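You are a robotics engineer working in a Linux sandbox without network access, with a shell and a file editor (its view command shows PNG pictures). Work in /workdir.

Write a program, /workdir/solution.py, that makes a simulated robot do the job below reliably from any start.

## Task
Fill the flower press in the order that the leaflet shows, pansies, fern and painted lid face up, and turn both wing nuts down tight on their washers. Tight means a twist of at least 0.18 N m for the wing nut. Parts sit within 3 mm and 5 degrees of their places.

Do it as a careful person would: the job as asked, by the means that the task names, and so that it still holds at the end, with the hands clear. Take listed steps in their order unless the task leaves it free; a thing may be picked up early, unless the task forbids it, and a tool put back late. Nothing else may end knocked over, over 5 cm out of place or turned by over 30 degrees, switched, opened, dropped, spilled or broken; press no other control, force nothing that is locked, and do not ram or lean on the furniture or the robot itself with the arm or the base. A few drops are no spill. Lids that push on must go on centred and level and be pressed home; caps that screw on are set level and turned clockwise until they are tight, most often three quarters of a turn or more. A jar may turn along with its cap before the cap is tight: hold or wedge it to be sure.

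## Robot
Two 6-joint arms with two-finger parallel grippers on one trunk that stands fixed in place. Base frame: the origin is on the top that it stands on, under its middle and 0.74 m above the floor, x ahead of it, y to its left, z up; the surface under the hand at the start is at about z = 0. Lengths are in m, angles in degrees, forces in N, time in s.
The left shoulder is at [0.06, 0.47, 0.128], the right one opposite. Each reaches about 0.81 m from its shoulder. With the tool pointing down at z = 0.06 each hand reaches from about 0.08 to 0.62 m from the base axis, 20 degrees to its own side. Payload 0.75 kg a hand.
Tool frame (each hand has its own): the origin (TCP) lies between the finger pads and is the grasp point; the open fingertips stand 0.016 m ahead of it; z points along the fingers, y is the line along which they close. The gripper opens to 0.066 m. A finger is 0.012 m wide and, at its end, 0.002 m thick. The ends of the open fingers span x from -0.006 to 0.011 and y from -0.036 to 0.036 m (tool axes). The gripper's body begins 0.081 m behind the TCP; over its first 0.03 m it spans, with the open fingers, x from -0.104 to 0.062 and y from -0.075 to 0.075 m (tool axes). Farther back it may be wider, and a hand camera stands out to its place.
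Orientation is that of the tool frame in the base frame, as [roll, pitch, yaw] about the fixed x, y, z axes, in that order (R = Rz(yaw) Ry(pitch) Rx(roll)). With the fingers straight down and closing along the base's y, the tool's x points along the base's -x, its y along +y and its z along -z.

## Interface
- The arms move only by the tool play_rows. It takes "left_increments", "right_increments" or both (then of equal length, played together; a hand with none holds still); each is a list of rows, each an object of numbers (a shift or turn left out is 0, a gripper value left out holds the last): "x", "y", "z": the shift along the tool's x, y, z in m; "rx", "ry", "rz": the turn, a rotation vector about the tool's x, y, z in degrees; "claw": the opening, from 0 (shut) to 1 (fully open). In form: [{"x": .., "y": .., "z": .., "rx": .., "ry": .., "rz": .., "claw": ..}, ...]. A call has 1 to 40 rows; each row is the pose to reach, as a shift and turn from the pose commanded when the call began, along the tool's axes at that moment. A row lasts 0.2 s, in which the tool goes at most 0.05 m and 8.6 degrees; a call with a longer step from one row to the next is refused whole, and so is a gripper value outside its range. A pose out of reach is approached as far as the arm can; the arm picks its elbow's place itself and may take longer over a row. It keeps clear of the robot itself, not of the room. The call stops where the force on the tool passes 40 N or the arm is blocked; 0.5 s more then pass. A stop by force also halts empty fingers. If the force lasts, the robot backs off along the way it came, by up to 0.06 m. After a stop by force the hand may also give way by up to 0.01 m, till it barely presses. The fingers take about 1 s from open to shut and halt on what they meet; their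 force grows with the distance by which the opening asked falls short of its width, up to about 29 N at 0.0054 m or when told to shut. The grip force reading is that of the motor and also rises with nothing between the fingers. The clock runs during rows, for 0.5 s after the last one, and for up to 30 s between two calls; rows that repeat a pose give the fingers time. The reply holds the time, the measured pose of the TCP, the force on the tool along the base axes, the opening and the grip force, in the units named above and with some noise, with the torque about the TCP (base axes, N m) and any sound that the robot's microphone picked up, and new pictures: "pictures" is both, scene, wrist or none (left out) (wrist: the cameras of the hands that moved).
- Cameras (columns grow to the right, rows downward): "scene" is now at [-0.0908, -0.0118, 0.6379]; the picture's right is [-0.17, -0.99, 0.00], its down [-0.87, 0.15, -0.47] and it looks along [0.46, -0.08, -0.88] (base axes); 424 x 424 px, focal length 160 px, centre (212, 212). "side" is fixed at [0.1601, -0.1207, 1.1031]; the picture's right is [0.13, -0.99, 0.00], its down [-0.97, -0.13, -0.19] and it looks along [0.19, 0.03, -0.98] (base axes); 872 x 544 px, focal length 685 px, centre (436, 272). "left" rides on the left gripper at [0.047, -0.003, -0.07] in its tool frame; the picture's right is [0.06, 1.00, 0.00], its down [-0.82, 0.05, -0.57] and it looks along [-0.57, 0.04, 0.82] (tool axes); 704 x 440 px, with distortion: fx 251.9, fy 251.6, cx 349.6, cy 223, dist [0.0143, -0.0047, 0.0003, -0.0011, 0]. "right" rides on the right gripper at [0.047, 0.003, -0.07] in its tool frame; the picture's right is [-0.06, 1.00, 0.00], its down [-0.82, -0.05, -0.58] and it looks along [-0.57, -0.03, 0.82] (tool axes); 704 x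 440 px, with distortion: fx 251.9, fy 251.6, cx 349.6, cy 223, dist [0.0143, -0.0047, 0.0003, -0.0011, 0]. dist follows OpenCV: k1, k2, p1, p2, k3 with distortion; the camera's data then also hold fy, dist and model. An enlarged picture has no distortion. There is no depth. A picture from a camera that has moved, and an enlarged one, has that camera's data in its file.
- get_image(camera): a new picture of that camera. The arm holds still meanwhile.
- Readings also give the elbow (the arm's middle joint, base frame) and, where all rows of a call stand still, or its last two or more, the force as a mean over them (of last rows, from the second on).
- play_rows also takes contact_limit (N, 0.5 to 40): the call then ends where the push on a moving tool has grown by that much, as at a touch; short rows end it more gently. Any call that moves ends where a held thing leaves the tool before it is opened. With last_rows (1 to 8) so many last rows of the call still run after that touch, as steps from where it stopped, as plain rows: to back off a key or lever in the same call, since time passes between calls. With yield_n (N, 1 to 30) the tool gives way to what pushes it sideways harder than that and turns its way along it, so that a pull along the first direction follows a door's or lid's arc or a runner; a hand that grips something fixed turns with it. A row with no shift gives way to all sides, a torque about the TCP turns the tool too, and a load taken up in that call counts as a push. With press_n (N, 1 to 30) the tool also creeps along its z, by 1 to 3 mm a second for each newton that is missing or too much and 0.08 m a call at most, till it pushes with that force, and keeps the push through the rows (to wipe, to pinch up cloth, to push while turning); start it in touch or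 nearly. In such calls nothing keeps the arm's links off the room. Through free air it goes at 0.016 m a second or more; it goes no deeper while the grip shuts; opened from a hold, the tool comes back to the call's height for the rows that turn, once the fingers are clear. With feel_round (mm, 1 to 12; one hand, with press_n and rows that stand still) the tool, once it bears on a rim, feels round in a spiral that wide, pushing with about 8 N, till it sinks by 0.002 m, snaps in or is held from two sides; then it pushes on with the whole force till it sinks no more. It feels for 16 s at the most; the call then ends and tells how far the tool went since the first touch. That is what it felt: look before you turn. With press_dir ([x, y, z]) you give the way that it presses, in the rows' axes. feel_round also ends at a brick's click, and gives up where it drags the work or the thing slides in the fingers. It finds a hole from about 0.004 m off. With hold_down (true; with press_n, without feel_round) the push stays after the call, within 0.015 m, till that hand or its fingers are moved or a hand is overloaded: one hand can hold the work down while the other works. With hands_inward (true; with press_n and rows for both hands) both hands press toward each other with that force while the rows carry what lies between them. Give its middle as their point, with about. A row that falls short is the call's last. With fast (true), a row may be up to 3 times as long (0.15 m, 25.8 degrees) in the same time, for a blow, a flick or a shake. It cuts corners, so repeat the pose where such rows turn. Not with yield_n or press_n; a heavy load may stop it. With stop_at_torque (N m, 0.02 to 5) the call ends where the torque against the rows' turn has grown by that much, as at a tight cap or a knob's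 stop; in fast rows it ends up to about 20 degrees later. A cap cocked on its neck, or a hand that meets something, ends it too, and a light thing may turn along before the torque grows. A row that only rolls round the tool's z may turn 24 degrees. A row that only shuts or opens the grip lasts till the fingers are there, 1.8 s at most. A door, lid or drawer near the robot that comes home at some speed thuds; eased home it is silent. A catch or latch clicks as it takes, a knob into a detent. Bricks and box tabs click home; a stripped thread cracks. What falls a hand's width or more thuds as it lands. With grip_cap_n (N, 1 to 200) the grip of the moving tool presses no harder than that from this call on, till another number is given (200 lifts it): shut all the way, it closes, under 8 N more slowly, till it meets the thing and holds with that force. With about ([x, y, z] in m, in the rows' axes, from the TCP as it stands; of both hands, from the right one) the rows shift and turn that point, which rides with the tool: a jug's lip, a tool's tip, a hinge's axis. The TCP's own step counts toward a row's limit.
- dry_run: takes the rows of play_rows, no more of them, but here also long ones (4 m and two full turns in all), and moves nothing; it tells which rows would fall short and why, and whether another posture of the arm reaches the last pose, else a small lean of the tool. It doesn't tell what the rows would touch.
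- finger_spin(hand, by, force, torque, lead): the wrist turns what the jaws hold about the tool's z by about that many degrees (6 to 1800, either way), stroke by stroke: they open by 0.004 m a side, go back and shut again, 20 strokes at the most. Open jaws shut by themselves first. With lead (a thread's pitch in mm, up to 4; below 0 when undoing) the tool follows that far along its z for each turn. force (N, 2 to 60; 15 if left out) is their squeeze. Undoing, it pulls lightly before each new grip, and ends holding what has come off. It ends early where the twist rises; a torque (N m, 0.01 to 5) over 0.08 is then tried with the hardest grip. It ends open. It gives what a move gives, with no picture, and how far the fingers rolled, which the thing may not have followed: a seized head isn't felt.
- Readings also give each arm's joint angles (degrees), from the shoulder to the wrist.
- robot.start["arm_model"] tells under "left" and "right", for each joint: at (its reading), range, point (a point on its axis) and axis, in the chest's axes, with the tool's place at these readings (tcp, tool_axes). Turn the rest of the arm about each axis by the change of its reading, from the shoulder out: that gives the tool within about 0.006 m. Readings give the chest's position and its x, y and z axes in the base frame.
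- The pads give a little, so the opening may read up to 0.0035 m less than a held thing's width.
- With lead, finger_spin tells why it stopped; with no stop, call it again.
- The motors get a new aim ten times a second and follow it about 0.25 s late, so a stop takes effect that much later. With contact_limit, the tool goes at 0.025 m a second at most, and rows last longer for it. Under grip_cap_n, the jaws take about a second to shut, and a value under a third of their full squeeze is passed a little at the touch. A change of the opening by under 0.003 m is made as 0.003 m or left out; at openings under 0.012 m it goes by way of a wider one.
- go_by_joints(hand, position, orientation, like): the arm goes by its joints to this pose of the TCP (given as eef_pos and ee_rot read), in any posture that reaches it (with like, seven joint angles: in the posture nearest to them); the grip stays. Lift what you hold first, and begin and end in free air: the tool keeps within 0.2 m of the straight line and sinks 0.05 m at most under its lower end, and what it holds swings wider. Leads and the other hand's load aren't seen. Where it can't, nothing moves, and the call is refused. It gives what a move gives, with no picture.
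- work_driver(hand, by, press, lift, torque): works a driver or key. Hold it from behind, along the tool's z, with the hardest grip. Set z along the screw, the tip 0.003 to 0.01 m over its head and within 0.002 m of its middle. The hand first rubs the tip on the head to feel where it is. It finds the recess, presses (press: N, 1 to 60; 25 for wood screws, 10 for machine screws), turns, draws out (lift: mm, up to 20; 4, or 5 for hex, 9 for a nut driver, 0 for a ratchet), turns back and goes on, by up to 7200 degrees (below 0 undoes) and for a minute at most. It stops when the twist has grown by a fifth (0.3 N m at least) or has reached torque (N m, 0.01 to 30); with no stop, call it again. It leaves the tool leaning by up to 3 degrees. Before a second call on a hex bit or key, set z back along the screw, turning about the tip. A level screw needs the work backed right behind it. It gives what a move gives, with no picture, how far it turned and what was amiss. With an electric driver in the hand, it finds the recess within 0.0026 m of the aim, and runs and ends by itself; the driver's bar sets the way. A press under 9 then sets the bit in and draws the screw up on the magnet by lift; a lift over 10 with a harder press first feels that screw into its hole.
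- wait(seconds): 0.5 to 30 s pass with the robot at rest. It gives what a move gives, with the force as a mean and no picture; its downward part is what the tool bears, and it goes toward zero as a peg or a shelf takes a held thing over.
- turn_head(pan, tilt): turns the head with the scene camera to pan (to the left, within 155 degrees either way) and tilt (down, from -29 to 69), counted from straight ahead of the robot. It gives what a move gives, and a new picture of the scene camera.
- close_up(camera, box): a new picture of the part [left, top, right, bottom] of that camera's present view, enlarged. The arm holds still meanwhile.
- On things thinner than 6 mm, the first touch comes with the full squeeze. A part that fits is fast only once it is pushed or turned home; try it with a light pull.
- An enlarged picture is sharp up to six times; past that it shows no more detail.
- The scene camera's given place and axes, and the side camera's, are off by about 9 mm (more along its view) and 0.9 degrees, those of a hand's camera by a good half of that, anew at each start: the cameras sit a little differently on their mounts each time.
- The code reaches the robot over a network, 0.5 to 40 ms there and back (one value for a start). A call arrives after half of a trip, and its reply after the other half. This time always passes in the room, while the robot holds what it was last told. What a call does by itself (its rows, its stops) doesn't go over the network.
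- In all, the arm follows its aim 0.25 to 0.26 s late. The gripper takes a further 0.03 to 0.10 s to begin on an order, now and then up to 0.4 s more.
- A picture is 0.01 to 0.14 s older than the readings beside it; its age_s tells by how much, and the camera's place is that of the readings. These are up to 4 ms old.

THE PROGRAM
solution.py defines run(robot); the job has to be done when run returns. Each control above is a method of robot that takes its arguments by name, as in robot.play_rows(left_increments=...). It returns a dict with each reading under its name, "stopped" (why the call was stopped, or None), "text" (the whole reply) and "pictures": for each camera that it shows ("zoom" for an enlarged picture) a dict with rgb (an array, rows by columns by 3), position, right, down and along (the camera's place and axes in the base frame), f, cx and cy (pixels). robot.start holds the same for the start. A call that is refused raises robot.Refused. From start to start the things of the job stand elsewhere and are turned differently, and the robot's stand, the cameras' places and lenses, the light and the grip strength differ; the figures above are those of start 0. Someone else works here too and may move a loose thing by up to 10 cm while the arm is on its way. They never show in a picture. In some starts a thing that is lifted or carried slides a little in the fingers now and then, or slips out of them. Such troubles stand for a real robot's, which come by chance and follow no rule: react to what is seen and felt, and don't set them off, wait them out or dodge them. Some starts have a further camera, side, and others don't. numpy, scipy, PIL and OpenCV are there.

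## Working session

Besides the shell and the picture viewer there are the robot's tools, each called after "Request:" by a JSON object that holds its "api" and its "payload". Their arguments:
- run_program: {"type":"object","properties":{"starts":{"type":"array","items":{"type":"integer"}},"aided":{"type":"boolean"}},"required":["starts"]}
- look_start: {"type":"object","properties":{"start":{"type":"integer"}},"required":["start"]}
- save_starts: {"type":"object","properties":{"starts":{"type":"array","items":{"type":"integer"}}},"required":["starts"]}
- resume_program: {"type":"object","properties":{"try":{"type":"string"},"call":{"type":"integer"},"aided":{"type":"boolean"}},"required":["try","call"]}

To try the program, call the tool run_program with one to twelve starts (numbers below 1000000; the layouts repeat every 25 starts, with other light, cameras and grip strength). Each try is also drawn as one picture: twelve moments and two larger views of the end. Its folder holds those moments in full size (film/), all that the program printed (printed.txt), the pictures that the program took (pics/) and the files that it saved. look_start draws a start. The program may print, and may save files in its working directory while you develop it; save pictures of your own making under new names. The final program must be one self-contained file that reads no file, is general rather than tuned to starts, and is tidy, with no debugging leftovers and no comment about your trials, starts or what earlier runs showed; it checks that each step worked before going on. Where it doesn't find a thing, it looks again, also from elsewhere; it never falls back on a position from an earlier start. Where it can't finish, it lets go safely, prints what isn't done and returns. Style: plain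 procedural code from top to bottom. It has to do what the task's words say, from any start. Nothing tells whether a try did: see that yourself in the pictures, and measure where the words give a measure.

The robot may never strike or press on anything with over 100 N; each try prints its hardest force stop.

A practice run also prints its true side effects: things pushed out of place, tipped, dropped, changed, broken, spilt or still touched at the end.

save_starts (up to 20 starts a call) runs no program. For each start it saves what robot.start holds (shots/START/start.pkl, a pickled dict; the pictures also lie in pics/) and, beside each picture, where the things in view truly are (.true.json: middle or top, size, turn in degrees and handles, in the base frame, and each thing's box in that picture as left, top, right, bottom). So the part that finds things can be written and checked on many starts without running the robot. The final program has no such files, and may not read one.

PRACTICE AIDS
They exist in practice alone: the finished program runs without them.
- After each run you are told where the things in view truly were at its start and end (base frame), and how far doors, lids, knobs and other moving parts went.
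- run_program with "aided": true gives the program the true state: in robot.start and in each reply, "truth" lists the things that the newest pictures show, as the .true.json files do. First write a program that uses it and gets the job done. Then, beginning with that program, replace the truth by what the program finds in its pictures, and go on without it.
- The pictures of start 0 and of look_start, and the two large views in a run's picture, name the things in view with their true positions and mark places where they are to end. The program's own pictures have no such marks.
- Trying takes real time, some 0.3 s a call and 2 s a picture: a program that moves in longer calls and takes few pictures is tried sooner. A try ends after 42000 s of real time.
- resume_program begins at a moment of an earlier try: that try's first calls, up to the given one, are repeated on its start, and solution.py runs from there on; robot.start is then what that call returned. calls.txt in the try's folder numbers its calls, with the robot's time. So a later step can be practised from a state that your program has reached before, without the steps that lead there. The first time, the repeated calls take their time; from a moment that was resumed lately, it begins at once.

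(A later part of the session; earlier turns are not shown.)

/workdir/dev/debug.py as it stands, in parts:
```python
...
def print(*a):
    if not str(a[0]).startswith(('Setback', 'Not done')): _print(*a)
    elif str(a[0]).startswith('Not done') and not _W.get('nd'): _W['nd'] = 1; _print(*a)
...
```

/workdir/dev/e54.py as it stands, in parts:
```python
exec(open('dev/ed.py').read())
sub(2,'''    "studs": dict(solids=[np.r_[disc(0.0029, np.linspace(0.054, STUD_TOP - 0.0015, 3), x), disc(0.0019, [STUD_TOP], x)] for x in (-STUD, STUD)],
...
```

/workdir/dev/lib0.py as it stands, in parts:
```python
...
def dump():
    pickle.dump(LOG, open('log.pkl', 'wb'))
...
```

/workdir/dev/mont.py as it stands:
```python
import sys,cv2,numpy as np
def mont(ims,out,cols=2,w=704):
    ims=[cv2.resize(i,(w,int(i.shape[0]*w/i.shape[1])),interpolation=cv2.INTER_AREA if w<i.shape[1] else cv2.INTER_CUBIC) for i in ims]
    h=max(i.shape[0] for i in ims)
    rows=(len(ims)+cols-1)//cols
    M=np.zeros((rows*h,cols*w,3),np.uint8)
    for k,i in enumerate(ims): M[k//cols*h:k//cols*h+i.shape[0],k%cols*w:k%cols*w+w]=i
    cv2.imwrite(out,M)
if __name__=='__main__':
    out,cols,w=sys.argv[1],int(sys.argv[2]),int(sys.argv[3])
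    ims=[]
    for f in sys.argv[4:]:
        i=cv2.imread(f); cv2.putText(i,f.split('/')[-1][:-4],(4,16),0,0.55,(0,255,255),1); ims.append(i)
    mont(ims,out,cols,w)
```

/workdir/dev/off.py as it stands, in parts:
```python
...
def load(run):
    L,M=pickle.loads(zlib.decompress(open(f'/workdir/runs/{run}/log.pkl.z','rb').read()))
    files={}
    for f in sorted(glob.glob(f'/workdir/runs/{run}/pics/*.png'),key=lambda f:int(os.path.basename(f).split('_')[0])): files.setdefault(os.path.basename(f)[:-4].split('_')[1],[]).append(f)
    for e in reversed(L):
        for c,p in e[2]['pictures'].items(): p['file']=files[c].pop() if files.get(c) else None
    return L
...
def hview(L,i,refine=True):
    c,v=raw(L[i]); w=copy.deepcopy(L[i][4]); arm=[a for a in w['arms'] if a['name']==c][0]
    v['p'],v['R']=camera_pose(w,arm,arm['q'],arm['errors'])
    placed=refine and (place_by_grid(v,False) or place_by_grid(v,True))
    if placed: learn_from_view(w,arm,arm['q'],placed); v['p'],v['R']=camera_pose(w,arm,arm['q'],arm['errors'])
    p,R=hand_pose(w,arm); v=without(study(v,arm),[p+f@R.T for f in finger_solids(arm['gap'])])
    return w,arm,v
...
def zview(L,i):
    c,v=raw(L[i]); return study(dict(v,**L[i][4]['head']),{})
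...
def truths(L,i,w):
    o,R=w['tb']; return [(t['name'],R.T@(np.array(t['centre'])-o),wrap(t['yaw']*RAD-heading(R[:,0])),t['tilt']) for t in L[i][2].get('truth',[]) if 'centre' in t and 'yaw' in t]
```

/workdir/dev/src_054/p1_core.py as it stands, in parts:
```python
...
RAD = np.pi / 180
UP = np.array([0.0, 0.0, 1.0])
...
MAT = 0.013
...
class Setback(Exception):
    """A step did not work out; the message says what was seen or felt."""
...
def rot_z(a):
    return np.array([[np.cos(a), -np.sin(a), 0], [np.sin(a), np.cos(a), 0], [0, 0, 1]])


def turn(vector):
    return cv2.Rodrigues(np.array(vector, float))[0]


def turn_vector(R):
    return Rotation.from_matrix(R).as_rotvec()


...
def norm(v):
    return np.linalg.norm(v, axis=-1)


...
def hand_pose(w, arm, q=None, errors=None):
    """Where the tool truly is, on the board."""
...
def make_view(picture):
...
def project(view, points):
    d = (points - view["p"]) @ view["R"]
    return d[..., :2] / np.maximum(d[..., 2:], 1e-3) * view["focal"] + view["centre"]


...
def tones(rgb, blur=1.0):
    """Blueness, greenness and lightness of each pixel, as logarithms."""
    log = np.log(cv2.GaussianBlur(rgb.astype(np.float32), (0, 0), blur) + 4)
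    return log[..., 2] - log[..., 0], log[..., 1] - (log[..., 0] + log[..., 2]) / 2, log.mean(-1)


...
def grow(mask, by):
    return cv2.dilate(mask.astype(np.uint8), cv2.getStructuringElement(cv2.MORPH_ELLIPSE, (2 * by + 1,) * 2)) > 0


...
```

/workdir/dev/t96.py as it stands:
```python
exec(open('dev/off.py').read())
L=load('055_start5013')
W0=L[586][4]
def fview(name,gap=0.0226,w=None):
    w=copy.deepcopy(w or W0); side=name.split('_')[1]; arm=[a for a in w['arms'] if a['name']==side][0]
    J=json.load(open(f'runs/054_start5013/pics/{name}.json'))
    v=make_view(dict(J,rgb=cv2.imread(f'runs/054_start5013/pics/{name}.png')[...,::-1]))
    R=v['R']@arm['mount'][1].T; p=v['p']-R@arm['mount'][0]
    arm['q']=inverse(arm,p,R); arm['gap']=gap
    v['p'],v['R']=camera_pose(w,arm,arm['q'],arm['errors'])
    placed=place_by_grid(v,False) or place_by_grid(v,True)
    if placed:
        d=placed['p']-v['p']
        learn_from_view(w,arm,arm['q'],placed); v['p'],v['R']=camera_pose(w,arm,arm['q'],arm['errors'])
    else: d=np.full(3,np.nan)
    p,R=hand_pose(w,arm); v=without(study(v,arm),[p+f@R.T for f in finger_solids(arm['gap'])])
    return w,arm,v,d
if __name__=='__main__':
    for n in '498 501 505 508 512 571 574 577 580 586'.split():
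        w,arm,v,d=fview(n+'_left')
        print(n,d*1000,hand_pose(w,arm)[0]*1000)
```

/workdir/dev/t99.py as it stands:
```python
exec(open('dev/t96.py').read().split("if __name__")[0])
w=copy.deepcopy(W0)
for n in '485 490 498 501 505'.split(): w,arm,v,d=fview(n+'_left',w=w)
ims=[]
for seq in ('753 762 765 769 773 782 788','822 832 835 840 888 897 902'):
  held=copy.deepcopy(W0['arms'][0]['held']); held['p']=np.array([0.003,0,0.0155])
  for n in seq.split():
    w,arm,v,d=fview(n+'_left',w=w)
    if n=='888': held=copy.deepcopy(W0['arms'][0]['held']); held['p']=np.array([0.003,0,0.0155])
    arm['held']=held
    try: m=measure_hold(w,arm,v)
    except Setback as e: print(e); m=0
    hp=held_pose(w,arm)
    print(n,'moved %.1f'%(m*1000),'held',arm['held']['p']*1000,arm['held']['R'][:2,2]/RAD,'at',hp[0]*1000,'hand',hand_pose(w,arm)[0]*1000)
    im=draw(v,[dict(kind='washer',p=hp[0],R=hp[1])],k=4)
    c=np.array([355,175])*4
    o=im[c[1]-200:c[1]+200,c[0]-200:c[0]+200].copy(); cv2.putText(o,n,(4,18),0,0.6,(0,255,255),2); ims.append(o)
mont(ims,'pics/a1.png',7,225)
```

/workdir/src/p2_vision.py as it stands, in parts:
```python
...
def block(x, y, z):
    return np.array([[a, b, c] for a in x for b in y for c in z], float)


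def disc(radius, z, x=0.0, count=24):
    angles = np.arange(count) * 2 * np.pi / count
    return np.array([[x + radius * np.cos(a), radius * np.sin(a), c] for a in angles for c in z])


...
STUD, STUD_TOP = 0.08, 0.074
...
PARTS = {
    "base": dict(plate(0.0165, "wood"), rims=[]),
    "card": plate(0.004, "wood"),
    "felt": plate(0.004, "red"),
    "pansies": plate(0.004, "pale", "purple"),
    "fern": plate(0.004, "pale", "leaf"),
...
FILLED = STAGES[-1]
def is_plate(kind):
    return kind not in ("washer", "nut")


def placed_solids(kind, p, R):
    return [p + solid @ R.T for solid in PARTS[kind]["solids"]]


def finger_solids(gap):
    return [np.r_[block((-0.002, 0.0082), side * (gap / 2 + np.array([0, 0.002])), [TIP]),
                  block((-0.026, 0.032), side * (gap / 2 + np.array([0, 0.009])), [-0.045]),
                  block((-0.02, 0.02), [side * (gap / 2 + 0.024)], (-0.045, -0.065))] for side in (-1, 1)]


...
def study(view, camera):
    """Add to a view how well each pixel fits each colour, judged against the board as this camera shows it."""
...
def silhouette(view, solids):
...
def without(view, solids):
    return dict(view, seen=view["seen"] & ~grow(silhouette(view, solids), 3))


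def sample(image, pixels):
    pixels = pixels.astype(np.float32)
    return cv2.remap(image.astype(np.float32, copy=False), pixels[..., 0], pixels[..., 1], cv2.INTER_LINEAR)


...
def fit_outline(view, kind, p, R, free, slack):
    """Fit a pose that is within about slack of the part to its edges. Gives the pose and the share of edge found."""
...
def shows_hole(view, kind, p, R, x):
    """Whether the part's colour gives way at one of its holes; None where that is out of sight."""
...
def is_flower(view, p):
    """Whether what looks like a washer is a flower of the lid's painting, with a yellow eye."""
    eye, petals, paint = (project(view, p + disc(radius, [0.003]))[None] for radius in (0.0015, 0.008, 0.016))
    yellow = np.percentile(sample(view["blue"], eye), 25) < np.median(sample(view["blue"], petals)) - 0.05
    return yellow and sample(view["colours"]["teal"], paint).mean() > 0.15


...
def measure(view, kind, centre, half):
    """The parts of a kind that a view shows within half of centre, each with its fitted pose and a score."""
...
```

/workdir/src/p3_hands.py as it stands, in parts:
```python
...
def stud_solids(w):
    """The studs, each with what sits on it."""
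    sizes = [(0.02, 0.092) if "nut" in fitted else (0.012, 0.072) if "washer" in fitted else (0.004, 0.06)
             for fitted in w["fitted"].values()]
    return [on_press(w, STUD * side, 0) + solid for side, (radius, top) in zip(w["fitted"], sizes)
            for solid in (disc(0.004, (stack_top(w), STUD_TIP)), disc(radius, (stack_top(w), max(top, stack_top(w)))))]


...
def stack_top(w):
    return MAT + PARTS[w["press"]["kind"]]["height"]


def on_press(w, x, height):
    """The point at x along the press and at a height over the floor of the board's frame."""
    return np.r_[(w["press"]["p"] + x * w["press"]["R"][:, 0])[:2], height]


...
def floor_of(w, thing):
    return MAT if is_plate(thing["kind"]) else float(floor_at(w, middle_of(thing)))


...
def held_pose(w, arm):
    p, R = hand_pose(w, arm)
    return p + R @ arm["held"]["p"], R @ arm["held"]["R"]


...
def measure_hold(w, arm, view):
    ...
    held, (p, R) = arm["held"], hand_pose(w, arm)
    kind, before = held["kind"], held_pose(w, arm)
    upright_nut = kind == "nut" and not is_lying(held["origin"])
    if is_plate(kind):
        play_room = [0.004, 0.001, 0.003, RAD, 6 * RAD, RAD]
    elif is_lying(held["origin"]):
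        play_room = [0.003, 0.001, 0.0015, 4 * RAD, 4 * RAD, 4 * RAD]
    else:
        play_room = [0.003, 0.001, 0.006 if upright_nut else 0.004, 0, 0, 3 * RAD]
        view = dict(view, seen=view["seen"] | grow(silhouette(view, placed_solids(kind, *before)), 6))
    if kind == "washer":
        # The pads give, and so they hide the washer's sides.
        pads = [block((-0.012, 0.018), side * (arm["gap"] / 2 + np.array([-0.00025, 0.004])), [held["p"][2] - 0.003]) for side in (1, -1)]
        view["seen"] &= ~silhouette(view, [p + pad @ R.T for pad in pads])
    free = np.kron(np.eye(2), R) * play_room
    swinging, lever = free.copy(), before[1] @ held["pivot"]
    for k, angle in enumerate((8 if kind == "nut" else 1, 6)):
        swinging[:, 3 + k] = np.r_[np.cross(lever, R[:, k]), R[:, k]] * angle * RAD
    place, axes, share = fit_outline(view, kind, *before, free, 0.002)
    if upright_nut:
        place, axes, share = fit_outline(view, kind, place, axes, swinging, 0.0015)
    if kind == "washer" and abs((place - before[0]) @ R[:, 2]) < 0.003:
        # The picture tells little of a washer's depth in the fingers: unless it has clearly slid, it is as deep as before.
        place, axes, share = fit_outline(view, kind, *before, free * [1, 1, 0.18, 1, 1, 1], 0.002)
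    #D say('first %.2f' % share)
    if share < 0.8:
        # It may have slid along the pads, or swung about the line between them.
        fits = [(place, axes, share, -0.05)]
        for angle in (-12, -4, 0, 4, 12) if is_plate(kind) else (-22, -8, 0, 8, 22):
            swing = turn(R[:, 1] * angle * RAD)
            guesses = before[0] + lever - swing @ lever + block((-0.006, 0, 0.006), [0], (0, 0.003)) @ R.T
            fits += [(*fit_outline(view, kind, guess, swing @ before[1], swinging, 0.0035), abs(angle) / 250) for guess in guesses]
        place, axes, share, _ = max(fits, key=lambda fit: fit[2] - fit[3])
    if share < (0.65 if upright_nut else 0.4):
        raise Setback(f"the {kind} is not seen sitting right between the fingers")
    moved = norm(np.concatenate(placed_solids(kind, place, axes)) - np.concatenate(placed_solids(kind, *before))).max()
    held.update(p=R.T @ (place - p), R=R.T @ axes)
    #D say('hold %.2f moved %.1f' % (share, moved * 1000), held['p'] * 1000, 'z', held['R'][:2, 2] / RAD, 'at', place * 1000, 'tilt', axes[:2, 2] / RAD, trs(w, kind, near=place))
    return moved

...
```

```bash
cd /workdir; cat > dev/t101.py <<'E'
exec(open('dev/off.py').read())
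D=pickle.load(open('dev/wash.pkl','rb'))
def view_of(d,w):
    arm=[a for a in w['arms'] if a['name']==d['side']][0]
    v=make_view(dict(d['pic'],rgb=cv2.imread(d['file'])[...,::-1])); v['p'],v['R']=d['cam']
    p,R=hand_pose(w,arm); return arm,without(study(v,arm),[p+f@R.T for f in finger_solids(arm['gap'])])
if __name__=='__main__':
  prev=None; big=0
  for d in D:
    arm=[a for a in d['w']['arms'] if a['name']==d['side']][0]; h=arm['held']; c=h['p']+h['R'][:,2]*0.0015
    e=(d['true']-c)*1000
    if norm(e)>2.5 or d['tilt']>6: print(d['run'],d['i'],d['where'],d['side'][0],'prior',c*1000,'%.0f'%(np.arcsin(h['R'][0,2])/RAD),'true',d['true']*1000,'tilt',d['tilt'])
  G=[d for d in D if d['where']=='goes_on']; print(len(G),np.bincount([min(int(d['tilt']),30) for d in G]))
E
python3 dev/t101.py
```

```text
031_start10 644 thread_on r prior [ 2.2 -0.1 13.5] 1 true [ 3.1  0.7 10.1] tilt 47
031_start10 687 bring_over r prior [ 3.7  0.  15.2] 1 true [ 3.9  0.5 15.2] tilt 179
031_start10 690 bring_over r prior [ 2.5 -0.2 16.4] 1 true [ 3.6  0.3 14.8] tilt 179
031_start10 695 thread_on r prior [ 2.6 -0.3 16.4] 1 true [ 3.5 -0.  14.5] tilt 179
031_start12 479 thread_on l prior [ 2.8 -0.  12.7] 0 true [ 2.6 -0.  12.8] tilt 7
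031_start7 463 bring_over l prior [ 3.3  0.  16. ] 0 true [ 2.9 -0.5 13.3] tilt 0
031_start8 593 thread_on r prior [ 1.2  0.2 10.5] 1 true [ 0.9 -0.2  9. ] tilt 37
032_start10 27 bring_over l prior [ 1.9  0.2 14.1] 4 true [ 2.9 -0.7 11.9] tilt 0
034_start10 89 main l prior [ 2.4 -0.1 16.2] 1 true [ 2.2 -0.3 16.2] tilt 26
034_start10 171 main l prior [ 4.5 -0.1 15. ] -0 true [ 4.7 -0.3 15. ] tilt 13
034_start10 209 bring_over l prior [-0.9  0.2 20.8] 10 true [ 1.6 -0.8 16. ] tilt 1
034_start10 217 main l prior [-0.9  0.2 20.7] 10 true [ 1.7 -0.3 15.8] tilt 1
035_start13 516 bring_over r prior [ 4.2 -0.  10.8] 1 true [ 3.6  0.4 12.6] tilt 7
038_start15 110 bring_over l prior [ 1.1  0.6 19.4] 2 true [ 3.4 -0.1 13.9] tilt 1
039_start15 243 shift_part l prior [ 3.1  0.  14.5] -0 true [ 3.1 -0.5 14.6] tilt 180
039_start15 315 shift_part r prior [ 2.8 -0.  17.6] 22 true [ 5.2 -0.3 18.4] tilt 180
039_start15 349 bring_over r prior [ 2.9 -0.  14.8] -0 true [ 2.9  0.4 14.9] tilt 179
039_start15 358 bring_over r prior [ 2.4  0.2 15.4] -0 true [ 2.9  0.1 15.8] tilt 180
039_start15 361 bring_over r prior [-0.3 -0.2 20.1] 3 true [ 2.3  0.3 15.8] tilt 179
039_start15 370 goes_on r prior [-0.2 -0.2 20. ] 3 true [ 2.6 -0.2 15.1] tilt 177
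039_start15 374 bring_over r prior [ 0.7 -0.  18.1] 8 true [ 2.8  0.2 14.9] tilt 176
039_start15 383 bring_over r prior [ 0.4 -0.  18.4] 8 true [ 2.7  0.  15.2] tilt 176
039_start15 389 goes_on r prior [ 0.4 -0.1 18.5] 8 true [ 3.1  0.6 14.6] tilt 178
045_start101 565 bring_over r prior [ 2.1 -0.1 14.6] 1 true [ 3.  -0.1 11.8] tilt 6
045_start101 574 bring_over r prior [ 1.9 -0.2 14.7] 1 true [ 3.6  0.  11.9] tilt 6
045_start101 579 goes_on r prior [ 2.4 -0.1 14.3] -2 true [ 3.7  0.6 12. ] tilt 2
045_start107 484 bring_over l prior [ 2.4 -0.  15.3] 0 true [ 3.2 -0.3 12.9] tilt 1
045_start169 636 bring_over r prior [ 1.6  0.  16.8] -0 true [ 3.3  0.1 14.6] tilt 0
045_start169 644 bring_over r prior [ 0.5 -0.  18.9] 7 true [ 3.  -0.3 14.6] tilt 0
045_start169 653 bring_over r prior [ 0.1 -0.1 19.2] 7 true [ 2.7 -0.3 14.8] tilt 0
045_start169 658 goes_on r prior [ 0.4 -0.1 19.1] 7 true [ 2.8 -0.3 14.3] tilt 4
045_start169 671 bring_over r prior [ 1.7 -0.1 16.9] 16 true [ 2.8  0.5 14.5] tilt 6
045_start169 717 bring_over r prior [-0.2 -0.2 19.7] 6 true [ 2.8  0.  14.6] tilt 0
045_start169 726 goes_on r prior [-0.2 -0.1 19.5] 6 true [ 2.9 -0.  15.1] tilt 0
045_start169 739 bring_over r prior [-0.4 -0.  19.5] 6 true [ 2.6 -0.1 15.2] tilt 1
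045_start169 745 goes_on r prior [ 1.2 -0.1 17.4] 6 true [ 2.6 -0.5 14.7] tilt 0
045_start169 786 bring_over r prior [-0.   0.  20.2] 4 true [ 2.9 -0.1 16.3] tilt 0
045_start169 790 bring_over r prior [-0.6  0.  23.1] 10 true [ 3.   0.1 16.4] tilt 0
045_start169 842 bring_over r prior [ 0.1 -0.  20.7] 5 true [ 2.9 -0.4 15.9] tilt 0
045_start169 847 goes_on r prior [ 0.3 -0.  20.6] 5 true [ 3.2  0.4 15.7] tilt 1
045_start169 851 bring_over r prior [ 1.3  0.1 19. ] 8 true [ 3.4  0.3 15.7] tilt 2
045_start169 860 bring_over r prior [-0.  -0.  20.5] 7 true [ 3.1 -0.1 15.9] tilt 2
045_start169 868 goes_on r prior [ 1.5  0.  18.5] 7 true [ 3.2 -0.2 14.1] tilt 11
045_start169 872 bring_over r prior [ 2.1  0.1 16.7] 20 true [ 3.7 -0.1 14.3] tilt 13
045_start169 881 bring_over r prior [ 2.6 -0.  16.1] 20 true [ 3.6 -0.5 15.1] tilt 17
045_start169 884 bring_over r prior [ 1.9  0.  17.6] 29 true [ 3.6  0.2 15.5] tilt 17
045_start169 928 bring_over r prior [-0.2  0.1 19.8] 4 true [ 3.1 -0.4 15.1] tilt 1
045_start169 932 goes_on r prior [-0.8  0.  21.1] 8 true [ 2.5 -0.4 14.4] tilt 2
045_start169 965 bring_over r prior [ 2.6 -0.  15.2] 0 true [ 1.8  0.  14.9] tilt 180
045_start169 974 bring_over r prior [ 1.8  0.  15.9] 0 true [ 2.6 -0.1 14.6] tilt 180
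045_start169 980 goes_on r prior [ 2.3  0.1 15.6] 0 true [ 3.   0.4 14.9] tilt 178
045_start177 550 goes_on r prior [ 2.6 -0.1 12.3] -1 true [ 3.4 -0.4 10.5] tilt 10
045_start177 554 bring_over r prior [ 3.5  0.  10.8] 9 true [ 3.   0.  10.2] tilt 11
045_start177 563 bring_over r prior [ 3.5 -0.1 10.9] 9 true [ 3.3 -0.  10.6] tilt 10
045_start177 568 goes_on r prior [ 3.4 -0.  11. ] 9 true [ 3.3 -0.1 10.7] tilt 8
048_start5000 97 bring_over r prior [ 2.5 -0.  14.8] 0 true [ 2.6  0.6 14.6] tilt 180
048_start5000 106 bring_over r prior [ 2.5  0.2 16.3] -1 true [ 2.9  0.7 14.8] tilt 180
048_start5000 111 goes_on r prior [ 2.8  0.1 16.1] -1 true [ 2.5  0.2 15. ] tilt 178
049_start215 632 bring_over l prior [ 4.1  0.2 13.7] 1 true [ 2.1 -0.3 15.1] tilt 1
049_start216 616 bring_over l prior [-0.2  0.  18.1] 4 true [ 1.8  0.3 15. ] tilt 3
049_start216 625 bring_over l prior [-1.9  0.  20.8] 6 true [ 1.7 -0.6 14.9] tilt 3
049_start216 630 goes_on l prior [-1.7  0.2 20.6] 6 true [ 1.6 -0.7 14.9] tilt 1
049_start217 728 goes_on r prior [ 1.4  0.  11.9] 0 true [ 0.9  0.5 11.8] tilt 10
049_start217 732 bring_over r prior [ 0.4  0.1 13.5] -7 true [ 0.8 -0.2 11.2] tilt 10
049_start217 741 bring_over r prior [ 0.3  0.  13.6] -7 true [ 1.2  0.2 11.7] tilt 9
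049_start217 746 goes_on r prior [ 0.3  0.  13.7] -7 true [ 1.4  0.2 11.9] tilt 9
049_start217 750 bring_over r prior [ 0.5 -0.  13.3] -7 true [ 1.4 -0.1 11.3] tilt 9
049_start217 759 bring_over r prior [ 0.6  0.  13.2] -7 true [ 0.9  0.7 11.3] tilt 8
049_start217 765 goes_on r prior [ 0.7  0.  13. ] -7 true [ 1.   0.3 11.9] tilt 10
049_start219 661 goes_on l prior [ 3.2 -0.1 11.9] 1 true [ 2.7 -0.2 12.1] tilt 17
049_start219 665 bring_over l prior [ 0.7  0.1 16.6] -13 true [ 3.1 -0.4 12.7] tilt 17
049_start219 674 bring_over l prior [ 0.7  0.  16.6] -13 true [ 2.9 -0.1 12.8] tilt 17
049_start219 726 goes_on l prior [ 3.2 -0.2 15.1] -0 true [ 3.1  0.2 14.7] tilt 10
049_start219 730 bring_over l prior [ 1.2  0.  19.3] -0 true [ 3.   0.3 15.3] tilt 6
049_start219 739 bring_over l prior [ 1.1 -0.1 19.4] -0 true [ 3.3  0.6 15.2] tilt 6
049_start219 745 goes_on l prior [ 1.1 -0.1 19.4] -0 true [ 2.4 -0.1 14.9] tilt 4
049_start219 749 bring_over l prior [ 4.3  0.  12.8] -0 true [ 3.1  0.3 15.5] tilt 6
049_start219 758 bring_over l prior [ 4.2  0.2 12.7] -0 true [ 2.8 -0.1 14.8] tilt 6
049_start219 762 goes_on l prior [ 4.5  0.3 12.4] -0 true [ 3.   0.5 12.7] tilt 18
050_start215 43 shift_part l prior [ 1.7 -0.  14.7] 0 true [ 2.1  0.3 14.2] tilt 180
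050_start215 80 bring_over r prior [ 1.7 -0.  15. ] 0 true [ 1.9 -0.1 15.7] tilt 180
050_start215 89 bring_over r prior [ 2.   0.2 15.7] 5 true [ 2.   0.6 15.3] tilt 180
050_start215 98 goes_on r prior [ 2.   0.2 15.6] 5 true [ 2.   0.4 15.5] tilt 179
85 [ 4 34 21  6  3  2  1  0  1  1  4  1  0  0  0  0  0  1  1  0  0  0  0  0  0  0  0  0  0  0  5]
```

```bash
cd /workdir; cat > dev/t102.py <<'E'
exec(open('dev/t101.py').read().split("if __name__")[0])
V=[]
for d in D:
    w=d['w']; arm,v=view_of(d,w); p,R=hand_pose(w,arm)
    tl=min(d['tilt'],180-d['tilt'])
    if tl>2: continue
    c=d['true']; A=rot_z(0); place=p+R@c-0.0015*UP
    v=dict(v,seen=v['seen']|grow(silhouette(v,placed_solids('washer',place,A)),6))
    pads=[block((-0.012,0.018),side*(arm['gap']/2+np.array([-0.00025,0.004])),[c[2]-0.0015]) for side in(1,-1)]
    v['seen']&=~silhouette(v,[p+pad@R.T for pad in pads])
    v={k:v[k] for k in('rgb','focal','centre','p','R','seen','smooth')}|dict(colours=dict(steel=v['colours']['steel']))
    res=[]
    for name,sol,rim in (('top',[0.003],[0.003]),('both',[0,0.003],[0.003]),('both-norim',[0,0.003],None),('top-norim',[0.003],None)):
        PARTS['washer']['solids']=[disc(0.012,sol,count=48)]; PARTS['washer']['rims']=[disc(0.0038,rim)] if rim else []
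        free=np.kron(np.eye(2),R)*[0.005,0.002,0.02,0,0,0]
        q,B,s=fit_outline(v,'washer',place,A,free,0.002)
        sw=np.kron(np.eye(2),R)*[0.005,0.002,0.02,0,40*RAD,0]
        q2,B2,s2=fit_outline(v,'washer',place,A,sw,0.002)
        res.append([(R.T@(q-place))[2]*1000,s,(R.T@(q2-place))[2]*1000,(turn_vector(B2)@R[:,1])/RAD])
    V.append(res)
V=np.array(V); print(V.shape)
for k,n in enumerate(('top','both','both-norim','top-norim')):
    print(n,*['%s med %.2f sd %.2f p5 %.1f p95 %.1f |'%(m,np.median(V[:,k,j]),V[:,k,j].std(),*np.percentile(V[:,k,j],[5,95])) for j,m in enumerate(('depth','share','depth2','swing2'))])
E
time python3 dev/t102.py
```

```text
(344, 4, 4)
top depth med 0.19 sd 1.20 p5 -2.1 p95 2.3 | share med 0.87 sd 0.07 p5 0.7 p95 1.0 | depth2 med 0.63 sd 0.91 p5 -1.1 p95 1.9 | swing2 med -0.73 sd 2.75 p5 -7.1 p95 2.4 |
both depth med 1.68 sd 1.31 p5 0.4 p95 4.4 | share med 0.87 sd 0.05 p5 0.8 p95 1.0 | depth2 med 1.43 sd 1.03 p5 0.3 p95 3.6 | swing2 med 0.25 sd 3.04 p5 -3.0 p95 6.4 |
both-norim depth med 2.34 sd 1.35 p5 0.4 p95 4.5 | share med 0.87 sd 0.06 p5 0.8 p95 1.0 | depth2 med 0.95 sd 1.04 p5 -1.1 p95 2.1 | swing2 med 4.36 sd 3.36 p5 -1.7 p95 8.0 |
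top-norim depth med 0.03 sd 1.27 p5 -2.2 p95 2.2 | share med 0.90 sd 0.06 p5 0.8 p95 1.0 | depth2 med 0.52 sd 1.03 p5 -1.4 p95 1.7 | swing2 med -0.55 sd 3.11 p5 -7.3 p95 2.5 |
real	0m41.820s
user	0m42.021s
sys	0m1.275s
```

```bash
cd /workdir; cat > dev/t103.py <<'E'
exec(open('dev/t101.py').read().split("if __name__")[0])
old=measure_hold
def make(sz,ss,tight,gate,lim=0.8,wide=(-45,-30,-15,0,15,30,45)):
  def new(w,arm,view):
    held,(p,R)=arm['held'],hand_pose(w,arm); before=held_pose(w,arm); kind='washer'
    view=dict(view,seen=view['seen']|grow(silhouette(view,placed_solids(kind,*before)),6))
    pads=[block((-0.012,0.018),side*(arm['gap']/2+np.array([-0.00025,0.004])),[held['p'][2]-0.003]) for side in(1,-1)]
    view['seen']&=~silhouette(view,[p+pad@R.T for pad in pads])
    free=np.kron(np.eye(2),R)*[0.003,0.001,sz,0,ss*RAD,0]
    place,axes,share=fit_outline(view,kind,*before,free,0.002)
    if share<lim:
        fits=[(place,axes,share,-0.05)]
        for angle in wide:
            swing=turn(R[:,1]*angle*RAD)
            fits+=[(*fit_outline(view,kind,before[0]+x*R[:,0],swing@before[1],free,0.0035),abs(angle)/400) for x in(-0.006,0,0.006)]
        place,axes,share,_=max(fits,key=lambda f:f[2]-f[3])
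    dz=(place-before[0])@R[:,2]
    if abs(dz)<gate:
        ray=place-view['p']; start=place-ray*dz/(ray@R[:,2])
        place,axes,share=fit_outline(view,kind,start,axes,free*[1,1,tight/sz,1,0.5,1],0.0015)
    if share<0.4: raise Setback('x')
    held.update(p=R.T@(place-p),R=R.T@axes)
  return new
VW=[]
for d in D:
    arm,v=view_of(d,d['w']); VW.append(({k:v[k] for k in('focal','centre','p','R','seen')}|dict(rgb=np.zeros(v['rgb'].shape[:2]+(0,)),smooth=v['smooth'][60:300,230:470].copy(),steel=v['colours']['steel'][60:300,230:470].copy())))
def small(v): return dict(v,centre=v['centre']-[230,60],seen=v['seen'][60:300,230:470].copy(),rgb=np.zeros((240,240,3)),colours=dict(steel=v['steel']))
def evaluate(f,show=False):
    key=None; E=[]
    for d,v in zip(D,VW):
        w=copy.deepcopy(d['w']); arm=[a for a in w['arms'] if a['name']==d['side']][0]
        k=(d['run'],d['side'],tuple(arm['held']['origin']['p']))
        if k==key: arm['held']=held
        key=k; held=arm['held']
        try: f(w,arm,small(v)); ok=1
        except Setback: ok=0
        c=held['p']+held['R'][:,2]*0.0015; e=(c-d['true'])*1000; sw=np.arcsin(held['R'][0,2])/RAD; tl=min(d['tilt'],180-d['tilt'])
        E.append([*e,abs(sw)-tl,ok,tl,abs(sw)])
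        if show and (abs(e[0])>1.3 or abs(abs(sw)-tl)>6 or not ok): print('  ',d['run'],d['i'],d['where'],e,'swing %.0f true %d'%(sw,tl),ok)
    E=np.array(E)
    return 'x mean %.2f sd %.2f >1: %d >1.5: %d | z mean %.2f sd %.2f >2: %d | swing sd %.1f >6: %d false askew %d | fails %d'%(E[:,0].mean(),E[:,0].std(),(abs(E[:,0])>1).sum(),(abs(E[:,0])>1.5).sum(),E[:,2].mean(),E[:,2].std(),(abs(E[:,2])>2).sum(),E[:,3].std(),(abs(E[:,3])>6).sum(),((E[:,6]>10)&(E[:,5]<6)).sum(),(E[:,4]==0).sum())
if __name__=='__main__':
    print('old',evaluate(old))
    for a in [(0.003,15,0.0007,0.002),(0.002,15,0.0007,0.002),(0.001,15,0.0007,0.0),(0.0005,15,0.0007,0.0),(0.002,25,0.0004,0.002),(0.002,8,0.0004,0.0015)]:
        print(a,evaluate(make(*a)))
E
time python3 dev/t103.py
```

```text
Traceback (most recent call last):
  File "/workdir/dev/t103.py", line 43, in <module>
    print('old',evaluate(old))
                ~~~~~~~~^^^^^
  File "/workdir/dev/t103.py", line 35, in evaluate
    try: f(w,arm,small(v)); ok=1
         ~^^^^^^^^^^^^^^^^
  File "<string>", line 1356, in measure_hold
KeyError: 'pivot'

real	0m21.009s
user	0m21.187s
sys	0m1.307s
```

```bash
cd /workdir; sed -i "s/key=k; held=arm\['held'\]/key=k; held=arm['held']; held.setdefault('pivot',np.zeros(3))/" dev/t103.py; time python3 dev/t103.py
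```

```text
old x mean 0.07 sd 0.81 >1: 65 >1.5: 28 | z mean 0.24 sd 1.19 >2: 36 | swing sd 3.0 >6: 14 false askew 1 | fails 0
(0.003, 15, 0.0007, 0.002) x mean 0.07 sd 0.50 >1: 19 >1.5: 7 | z mean 0.26 sd 0.60 >2: 7 | swing sd 2.8 >6: 17 false askew 2 | fails 0
(0.002, 15, 0.0007, 0.002) x mean 0.07 sd 0.48 >1: 18 >1.5: 5 | z mean 0.25 sd 0.57 >2: 5 | swing sd 2.8 >6: 17 false askew 1 | fails 0
(0.001, 15, 0.0007, 0.0) x mean 0.05 sd 0.48 >1: 15 >1.5: 4 | z mean 0.29 sd 0.55 >2: 4 | swing sd 2.8 >6: 15 false askew 3 | fails 0
(0.0005, 15, 0.0007, 0.0) x mean 0.10 sd 0.48 >1: 18 >1.5: 5 | z mean 0.20 sd 0.58 >2: 7 | swing sd 2.8 >6: 13 false askew 1 | fails 0
(0.002, 25, 0.0004, 0.002) x mean 0.11 sd 0.49 >1: 19 >1.5: 6 | z mean 0.19 sd 0.59 >2: 7 | swing sd 2.9 >6: 16 false askew 2 | fails 0
(0.002, 8, 0.0004, 0.0015) x mean 0.12 sd 0.47 >1: 15 >1.5: 3 | z mean 0.17 sd 0.54 >2: 4 | swing sd 2.8 >6: 10 false askew 1 | fails 0
real	2m45.825s
user	2m45.890s
sys	0m1.328s
```

```bash
cd /workdir; cp dev/final_054.py solution.py; diff -rq src dev/src_054; cat > dev/t104.py <<'E'
exec(open('dev/t103.py').read().split("if __name__=='__main__':\n    print('old'")[0])
for a in [(0.001,8,0.0007,0.0),(0.0013,10,0.0007,0.0)]:
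    print(a,evaluate(make(*a),True))
E
time python3 dev/t104.py
```

```text
   031_start10 644 thread_on [-0.5 -0.6  1.6] swing 14 true 47 1
   031_start7 463 bring_over [-1.5  0.6  2.1] swing 4 true 0 1
   031_start8 548 bring_over [0.5 0.3 0.5] swing 6 true 0 1
   031_start8 593 thread_on [-1.5  0.3  1.6] swing 33 true 37 1
   039_start15 315 shift_part [-0.3  0.4 -0.3] swing 23 true 0 1
   040_start28 479 bring_over [ 1.4 -0.2  0. ] swing 5 true 1 1
   040_start28 521 bring_over [-1.4 -0.8  0.5] swing -1 true 0 1
   045_start107 493 bring_over [-1.6  0.9  1.1] swing 4 true 0 1
   045_start114 507 bring_over [-0.2 -0.1  1.3] swing 8 true 1 1
   045_start169 786 bring_over [ 1.3  0.1 -1.1] swing -1 true 0 1
   049_start214 554 bring_over [ 1.4  0.  -1.3] swing -2 true 0 1
   049_start219 762 goes_on [-1.8 -0.4  2.7] swing -15 true 18 1
(0.001, 8, 0.0007, 0.0) x mean 0.06 sd 0.48 >1: 17 >1.5: 4 | z mean 0.26 sd 0.54 >2: 4 | swing sd 2.7 >6: 4 false askew 1 | fails 0
   031_start10 644 thread_on [-0.6 -0.6  1.6] swing 16 true 47 1
   031_start8 548 bring_over [0.5 0.3 0.5] swing 6 true 0 1
   031_start8 593 thread_on [-1.3  0.4  1.5] swing 21 true 37 1
   032_start10 24 bring_over [ 0.6 -0.  -0.4] swing 6 true 0 1
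   035_start18 519 bring_over [0.5 0.1 1.1] swing 10 true 4 1
   039_start15 315 shift_part [-0.4  0.4 -0.2] swing 24 true 0 1
   040_start28 479 bring_over [ 1.4 -0.2  0.1] swing 6 true 1 1
   040_start28 521 bring_over [-1.4 -0.8  0.6] swing -1 true 0 1
   040_start31 997 bring_over [ 0.7 -0.5  0.5] swing 7 true 1 1
   045_start101 507 bring_over [-0.2  0.5  0.2] swing 6 true 0 1
   045_start107 493 bring_over [-1.5  0.8  0.8] swing 3 true 0 1
   045_start114 507 bring_over [-0.1 -0.1  1.1] swing 8 true 1 1
   049_start214 554 bring_over [ 1.3  0.1 -1.1] swing -1 true 0 1
   049_start216 596 bring_over [ 0.3  0.6 -0. ] swing 6 true 0 1
   049_start219 762 goes_on [-1.9 -0.4  2.8] swing -15 true 18 1
(0.0013, 10, 0.0007, 0.0) x mean 0.03 sd 0.49 >1: 20 >1.5: 1 | z mean 0.31 sd 0.56 >2: 1 | swing sd 2.8 >6: 10 false askew 2 | fails 0
real	0m50.877s
user	0m50.676s
sys	0m1.493s
```

```bash
cd /workdir; cat dev/ed.py; cat > dev/e55.py <<'E'
exec(open('dev/ed.py').read())
f='src/p3_hands.py'
s=open(f).read()
def rep(a,b):
    global s
    assert s.count(a)==1,a
    s=s.replace(a,b)
rep('''        play_room = [0.003, 0.001, 0.006 if upright_nut else 0.004, 0, 0, 3 * RAD]
''','''        # In the picture, a washer that has swung looks much like one that sits deeper; it swings far more readily.
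        play_room = [0.003, 0.001, 0.006, 0, 0, 3 * RAD] if upright_nut else [0.003, 0.001, 0.001, 0, 8 * RAD, 0]
''')
rep('''    if kind == "washer" and abs((place - before[0]) @ R[:, 2]) < 0.003:
        # The picture tells little of a washer's depth in the fingers: unless it has clearly slid, it is as deep as before.
        place, axes, share = fit_outline(view, kind, *before, free * [1, 1, 0.18, 1, 1, 1], 0.002)
''','')
rep('''        for angle in (-12, -4, 0, 4, 12) if is_plate(kind) else (-22, -8, 0, 8, 22):
            swing = turn(R[:, 1] * angle * RAD)
            guesses = before[0] + lever - swing @ lever + block((-0.006, 0, 0.006), [0], (0, 0.003)) @ R.T
''','''        slides = block((-0.006, 0, 0.006), [0], [0] if kind == "washer" else (0, 0.003)) @ R.T
        for angle in dict(nut=(-22, -8, 0, 8, 22), washer=(-40, -26, -13, 0, 13, 26, 40)).get(kind, (-12, -4, 0, 4, 12)):
            swing = turn(R[:, 1] * angle * RAD)
            guesses = before[0] + lever - swing @ lever + slides
''')
open(f,'w').write(s)
E
python3 dev/e55.py; cat > dev/t104.py <<'E'
exec(open('dev/t103.py').read().split("if __name__=='__main__':\n    print('old'")[0])
print(evaluate(old,True))
E
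python3 dev/t104.py; sed -i "s/for seq in (.*/for seq in ('753 762 765 769 773 782 788','822 832 835 840 571 580 586'):/; s/if n=='888'/if n=='571'/" dev/t99.py; python3 dev/t99.py
```

```text
def sub(path, a, b):
    path='/workdir/src/'+{1:'p1_core',2:'p2_vision',3:'p3_hands',4:'p4_task'}[path]+'.py'
    s=open(path).read(); assert s.count(a)==1,(path,a,s.count(a)); open(path,'w').write(s.replace(a,b))
def between(n,a,b,new):
    path='/workdir/src/'+{1:'p1_core',2:'p2_vision',3:'p3_hands',4:'p4_task'}[n]+'.py'
    s=open(path).read(); assert s.count(a)==1,(a,s.count(a)); i=s.index(a); j=s.index(b,i); open(path,'w').write(s[:i]+new+s[j:])
   031_start10 644 thread_on [-0.5 -0.6  1.6] swing 14 true 47 1
   031_start7 463 bring_over [-1.5  0.6  2.1] swing 4 true 0 1
   031_start8 548 bring_over [0.5 0.3 0.5] swing 6 true 0 1
   031_start8 593 thread_on [-1.5  0.3  1.6] swing 31 true 37 1
   039_start15 315 shift_part [-0.3  0.4 -0.3] swing 23 true 0 1
   040_start28 479 bring_over [ 1.4 -0.2  0. ] swing 5 true 1 1
   040_start28 521 bring_over [-1.4 -0.8  0.5] swing -1 true 0 1
   045_start107 493 bring_over [-1.6  0.9  1.1] swing 4 true 0 1
   045_start114 507 bring_over [-0.2 -0.1  1.3] swing 8 true 1 1
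   045_start169 786 bring_over [ 1.3  0.1 -1.1] swing -1 true 0 1
   049_start214 554 bring_over [ 1.4  0.  -1.3] swing -2 true 0 1
   049_start219 762 goes_on [-1.8 -0.4  2.7] swing -15 true 18 1
x mean 0.06 sd 0.48 >1: 18 >1.5: 4 | z mean 0.27 sd 0.54 >2: 4 | swing sd 2.7 >6: 5 false askew 1 | fails 0
753 moved 1.5 held [ 3.7 -0.2 15.8] [-5.3  0. ] at [-144.2  158.    98.6] hand [-144.   154.2  114.4]
762 moved 6.5 held [10.2 -0.5 15.9] [-5.  -0.3] at [-144.6  199.1  105.9] hand [-144.   189.   121.9]
765 moved 0.1 held [10.1 -0.5 16. ] [-5.  -0.3] at [-143.5  191.   102.1] hand [-142.9  180.9  118.1]
769 moved 2.1 held [ 9.8 -0.3 16.5] [-12.1  -0.3] at [-144.   189.8   81.4] hand [-143.4  179.4   97.5]
773 moved 0.3 held [ 9.8 -0.3 16.6] [-12.7  -0.3] at [-144.   162.2  101.9] hand [-143.5  152.3  118.5]
782 moved 0.2 held [ 9.7 -0.3 16.7] [-12.4  -0.3] at [-143.6  192.9  105.3] hand [-143.2  183.2  122. ]
788 moved 0.4 held [ 9.6 -0.3 17. ] [-11.6  -0.3] at [-145.8  190.6   88.2] hand [-145.2  180.6  104.9]
822 moved 1.4 held [ 2.5 -0.1 15.6] [-5.1  0. ] at [-143.6  157.3  102.2] hand [-143.5  154.8  117.8]
832 moved 1.0 held [ 3.  -0.3 15.6] [-1.6  0. ] at [-143.5  191.   102.2] hand [-143.1  188.   117.8]
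835 moved 0.1 held [ 3.1 -0.3 15.5] [-2.1  0. ] at [-143.4  188.9  102.4] hand [-143.   185.8  117.9]
840 moved 4.4 held [ 2.2 -0.1 15.5] [-19.8  -0.4] at [-143.7  185.9   85.1] hand [-143.7  183.7  100.6]
571 moved 0.6 held [ 3.  -0.4 15.7] [1. 0.] at [-144.   157.5  102.3] hand [-143.5  154.6  117.9]
580 moved 0.6 held [ 2.8 -0.3 15.7] [-1.  0.] at [-143.7  190.8  104.8] hand [-143.4  188.   120.5]
586 moved 3.7 held [ 3.  -0.2 16.1] [-16.1  -0.3] at [-143.9  189.8   78.3] hand [-143.7  186.5   94.3]
```

```bash
cd /workdir; cat > dev/t105.py <<'E'
exec(open('dev/t96.py').read().split("if __name__")[0])
is_genuine0=is_genuine
is_genuine=lambda *a: True
OUT=[]
def feats(v,t):
    p,R=t['p'],t['R']
    face=project(v,np.concatenate([p+disc(r,[0.003])@R.T for r in(0.006,0.008,0.010)]))[None]
    seen=sample(v['seen'],face)[0]>0.9
    st=sample(v['colours']['steel'],face)[0][seen]
    b,g,l=[sample(x,face)[0][seen] for x in tones(v['rgb'],0.7)]
    if seen.sum()<10: return None
    return dict(score=t['score'],seen=seen.mean(),pure=(st>0.5).mean(),mean=st.mean(),sb=np.ptp(np.percentile(b,[5,95])),sg=np.ptp(np.percentile(g,[5,95])),hole=shows_hole(v,'washer',p,R,0),flower=bool(is_flower(v,p)),px=v['focal'][0]*0.024/norm(p-v['p']))
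def collect(tag,w,v,true):
    v=without(v,stud_solids(w)); c=on_press(w,0,stack_top(w))
    found=[t for t in measure(v,'washer',c,0.1) if floor_of(w,t)>MAT and t['score']>0.5]
    for t in found:
        f=feats(v,t)
        if f: OUT.append(dict(f,tag=tag,x=((t['p']-c)@w['press']['R'])[:2]*1000,true=any(norm((t['p']-q)[:2])<0.005 for q in true),cam='head' if f['px']<35 and v['p'][2]>0.4 else 'hand'))
    for q in true:
        px=project(v,q[None])
        if sample(v['seen'],px[None]).min()>0.9 and not any(norm((t['p']-q)[:2])<0.005 for t in found): OUT.append(dict(tag=tag,missed=True,x=((q-c)@w['press']['R'])[:2]*1000))
# labelled by eye
w=copy.deepcopy(L[650][4]); w['press']['p']=np.array([-0.1433,0.1086,MAT]); w['fitted']={1:['washer'],-1:[]}
names=sorted([os.path.basename(f)[:-4] for f in glob.glob('runs/054_start5013/pics/*.png')],key=lambda n:int(n.split('_')[0]))
for n in names:
    k=int(n.split('_')[0])
    if k<910 or 'scene' in n: continue
    true=[on_press(w,0.049,stack_top(w))]+[on_press(w,-0.003,stack_top(w))]*(k>1590)
    if 'zoom' in n:
        if k%3: continue
        J=json.load(open(f'runs/054_start5013/pics/{n}.json')); v=make_view(dict(J,rgb=cv2.imread(f'runs/054_start5013/pics/{n}.png')[...,::-1]))
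        v=study(dict(v,**w['head']),{})
    else:
        try: w,arm,v,d=fview(n,gap=0.066,w=w)
        except Exception as e: continue
    collect('5013/'+n,w,v,true)
import random; random.seed(1)
for f in sorted(glob.glob('runs/*/log.pkl.z')):
    run=f.split('/')[1]
    if int(run[:3])<40: continue
    LL=load(run); idx=[i for i,e in enumerate(LL) if e[4] and e[2]['pictures'] and e[4]['press']['kind']==FILLED and 'tb' in e[4] and not any(a['held'] for a in e[4]['arms']) and 'nut' not in e[4]['fitted'][1] and list(e[2]['pictures'].values())[0]['file'] and e[2].get('truth')]
    onlid=lambda i:[t[1]-0.0015*UP for t in truths(LL,i,LL[i][4]) if 'washer' in t[0] and 0.068<t[1][2]<0.075 and min(norm((t[1]-on_press(LL[i][4],x,0))[:2]) for x in(-STUD,STUD))>0.008]
    pos=[i for i in idx if onlid(i)]
    for i in set(random.sample(idx,min(5,len(idx)))+random.sample(pos,min(10,len(pos)))):
        try:
            if 'zoom' in LL[i][2]['pictures']: ww,v=LL[i][4],zview(LL,i)
            else: ww,_,v=hview(LL,i)
        except Exception as e: continue
        collect(f'{run}/{i}',ww,v,onlid(i))
pickle.dump(OUT,open('dev/t105.pkl','wb')); print(len(OUT))
E
time python3 dev/t105.py
```

```text
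Traceback (most recent call last):
  File "/workdir/dev/t105.py", line 43, in <module>
    pos=[i for i in idx if onlid(i)]
                           ~~~~~^^^
  File "/workdir/dev/t105.py", line 42, in <lambda>
    onlid=lambda i:[t[1]-0.0015*UP for t in truths(LL,i,LL[i][4]) if 'washer' in t[0] and 0.068<t[1][2]<0.075 and min(norm((t[1]-on_press(LL[i][4],x,0))[:2]) for x in(-STUD,STUD))>0.008]
                                                                                                                  ~~~^^^^^^^^^^^^^^^^^^^^^^^^^^^^^^^^^^^^^^^^^^^^^^^^^^^^^^^^^^^^^^
  File "/workdir/dev/t105.py", line 42, in <genexpr>
    onlid=lambda i:[t[1]-0.0015*UP for t in truths(LL,i,LL[i][4]) if 'washer' in t[0] and 0.068<t[1][2]<0.075 and min(norm((t[1]-on_press(LL[i][4],x,0))[:2]) for x in(-STUD,STUD))>0.008]
                                                                                                                                 ~~~~~~~~^^^^^^^^^^^^^^
  File "<string>", line 1068, in on_press
KeyError: 'p'

real	0m44.689s
user	0m44.451s
sys	0m0.660s
```

```bash
cd /workdir; sed -i "s/and e\[4\]\['press'\]\['kind'\]==FILLED and/and e[4]['press']['kind']==FILLED and 'p' in e[4]['press'] and/" dev/t105.py; time python3 dev/t105.py; cat > dev/t106.py <<'E'
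import pickle,numpy as np
np.set_printoptions(precision=0,suppress=True)
O=pickle.load(open('dev/t105.pkl','rb'))
M=[o for o in O if o.get('missed')]; print('missed',len(M),[(o['tag'],o['x']) for o in M][:40])
for cam in('head','hand'):
  for t in(True,False):
    S=[o for o in O if not o.get('missed') and o['cam']==cam and o['true']==t]
    print(cam,t,len(S),'old accept',sum(o['score']>0.65 and not o['flower'] and o['hole'] is not False for o in S))
    if S:
      for k in('score','pure','mean','sb','sg'): print('   ',k,np.round(np.percentile([o[k] for o in S],[0,2,10,50,90,98,100]),2).tolist())
E
python3 dev/t106.py
```

```text
591
missed 32 [('5013/916_left', array([49.,  0.])), ('5013/932_right', array([49.,  0.])), ('5013/977_right', array([49.,  0.])), ('5013/1034_right', array([49.,  0.])), ('5013/1096_right', array([49.,  0.])), ('5013/1107_zoom', array([49.,  0.])), ('5013/1111_left', array([49.,  0.])), ('5013/1123_right', array([49.,  0.])), ('5013/1188_right', array([49.,  0.])), ('5013/1199_right', array([49.,  0.])), ('5013/1227_right', array([49.,  0.])), ('5013/1267_right', array([49.,  0.])), ('5013/1278_right', array([49.,  0.])), ('5013/1307_right', array([49.,  0.])), ('5013/1340_right', array([49.,  0.])), ('5013/1351_right', array([49.,  0.])), ('5013/1380_right', array([49.,  0.])), ('5013/1413_right', array([49.,  0.])), ('5013/1450_right', array([49.,  0.])), ('5013/1461_zoom', array([49.,  0.])), ('5013/1465_left', array([49.,  0.])), ('5013/1482_right', array([49.,  0.])), ('5013/1520_right', array([49.,  0.])), ('5013/1571_right', array([49.,  0.])), ('5013/1582_right', array([49.,  0.])), ('5013/1607_right', array([-3.,  0.])), ('5013/1634_right', array([49.,  0.])), ('5013/1634_right', array([-3.,  0.])), ('5013/1668_right', array([-3.,  0.])),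 ('5013/1683_zoom', array([-3.,  0.])), ('5013/1725_right', array([49.,  0.])), ('5013/1725_right', array([-3.,  0.]))]
head True 9 old accept 2
    score [0.83, 0.83, 0.83, 0.84, 0.93, 0.94, 0.94]
    pure [1.0, 1.0, 1.0, 1.0, 1.0, 1.0, 1.0]
    mean [1.0, 1.0, 1.0, 1.0, 1.0, 1.0, 1.0]
    sb [0.05, 0.05, 0.05, 0.05, 0.05, 0.06, 0.06]
    sg [0.02, 0.02, 0.02, 0.03, 0.03, 0.03, 0.04]
head False 198 old accept 0
    score [0.62, 0.64, 0.67, 0.76, 0.85, 0.9, 0.91]
    pure [0.64, 0.65, 0.68, 0.76, 1.0, 1.0, 1.0]
    mean [0.64, 0.64, 0.66, 0.75, 0.92, 0.98, 1.0]
    sb [0.05, 0.18, 0.2, 0.25, 0.29, 0.3, 0.32]
    sg [0.03, 0.15, 0.18, 0.22, 0.25, 0.26, 0.27]
hand True 70 old accept 23
    score [0.51, 0.56, 0.76, 0.84, 0.88, 0.94, 0.95]
    pure [0.59, 0.66, 1.0, 1.0, 1.0, 1.0, 1.0]
    mean [0.62, 0.68, 1.0, 1.0, 1.0, 1.0, 1.0]
    sb [0.01, 0.01, 0.02, 0.04, 0.08, 0.18, 0.37]
    sg [0.01, 0.01, 0.01, 0.02, 0.04, 0.1, 0.18]
hand False 282 old accept 19
    score [0.5, 0.51, 0.55, 0.73, 0.86, 0.96, 0.97]
    pure [0.51, 0.55, 0.61, 0.9, 1.0, 1.0, 1.0]
    mean [0.54, 0.58, 0.62, 0.88, 0.97, 1.0, 1.0]
    sb [0.01, 0.02, 0.19, 0.25, 0.29, 0.34, 0.74]
    sg [0.01, 0.01, 0.15, 0.2, 0.24, 0.26, 0.27]
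real	0m56.512s
user	0m56.327s
sys	0m0.920s
```

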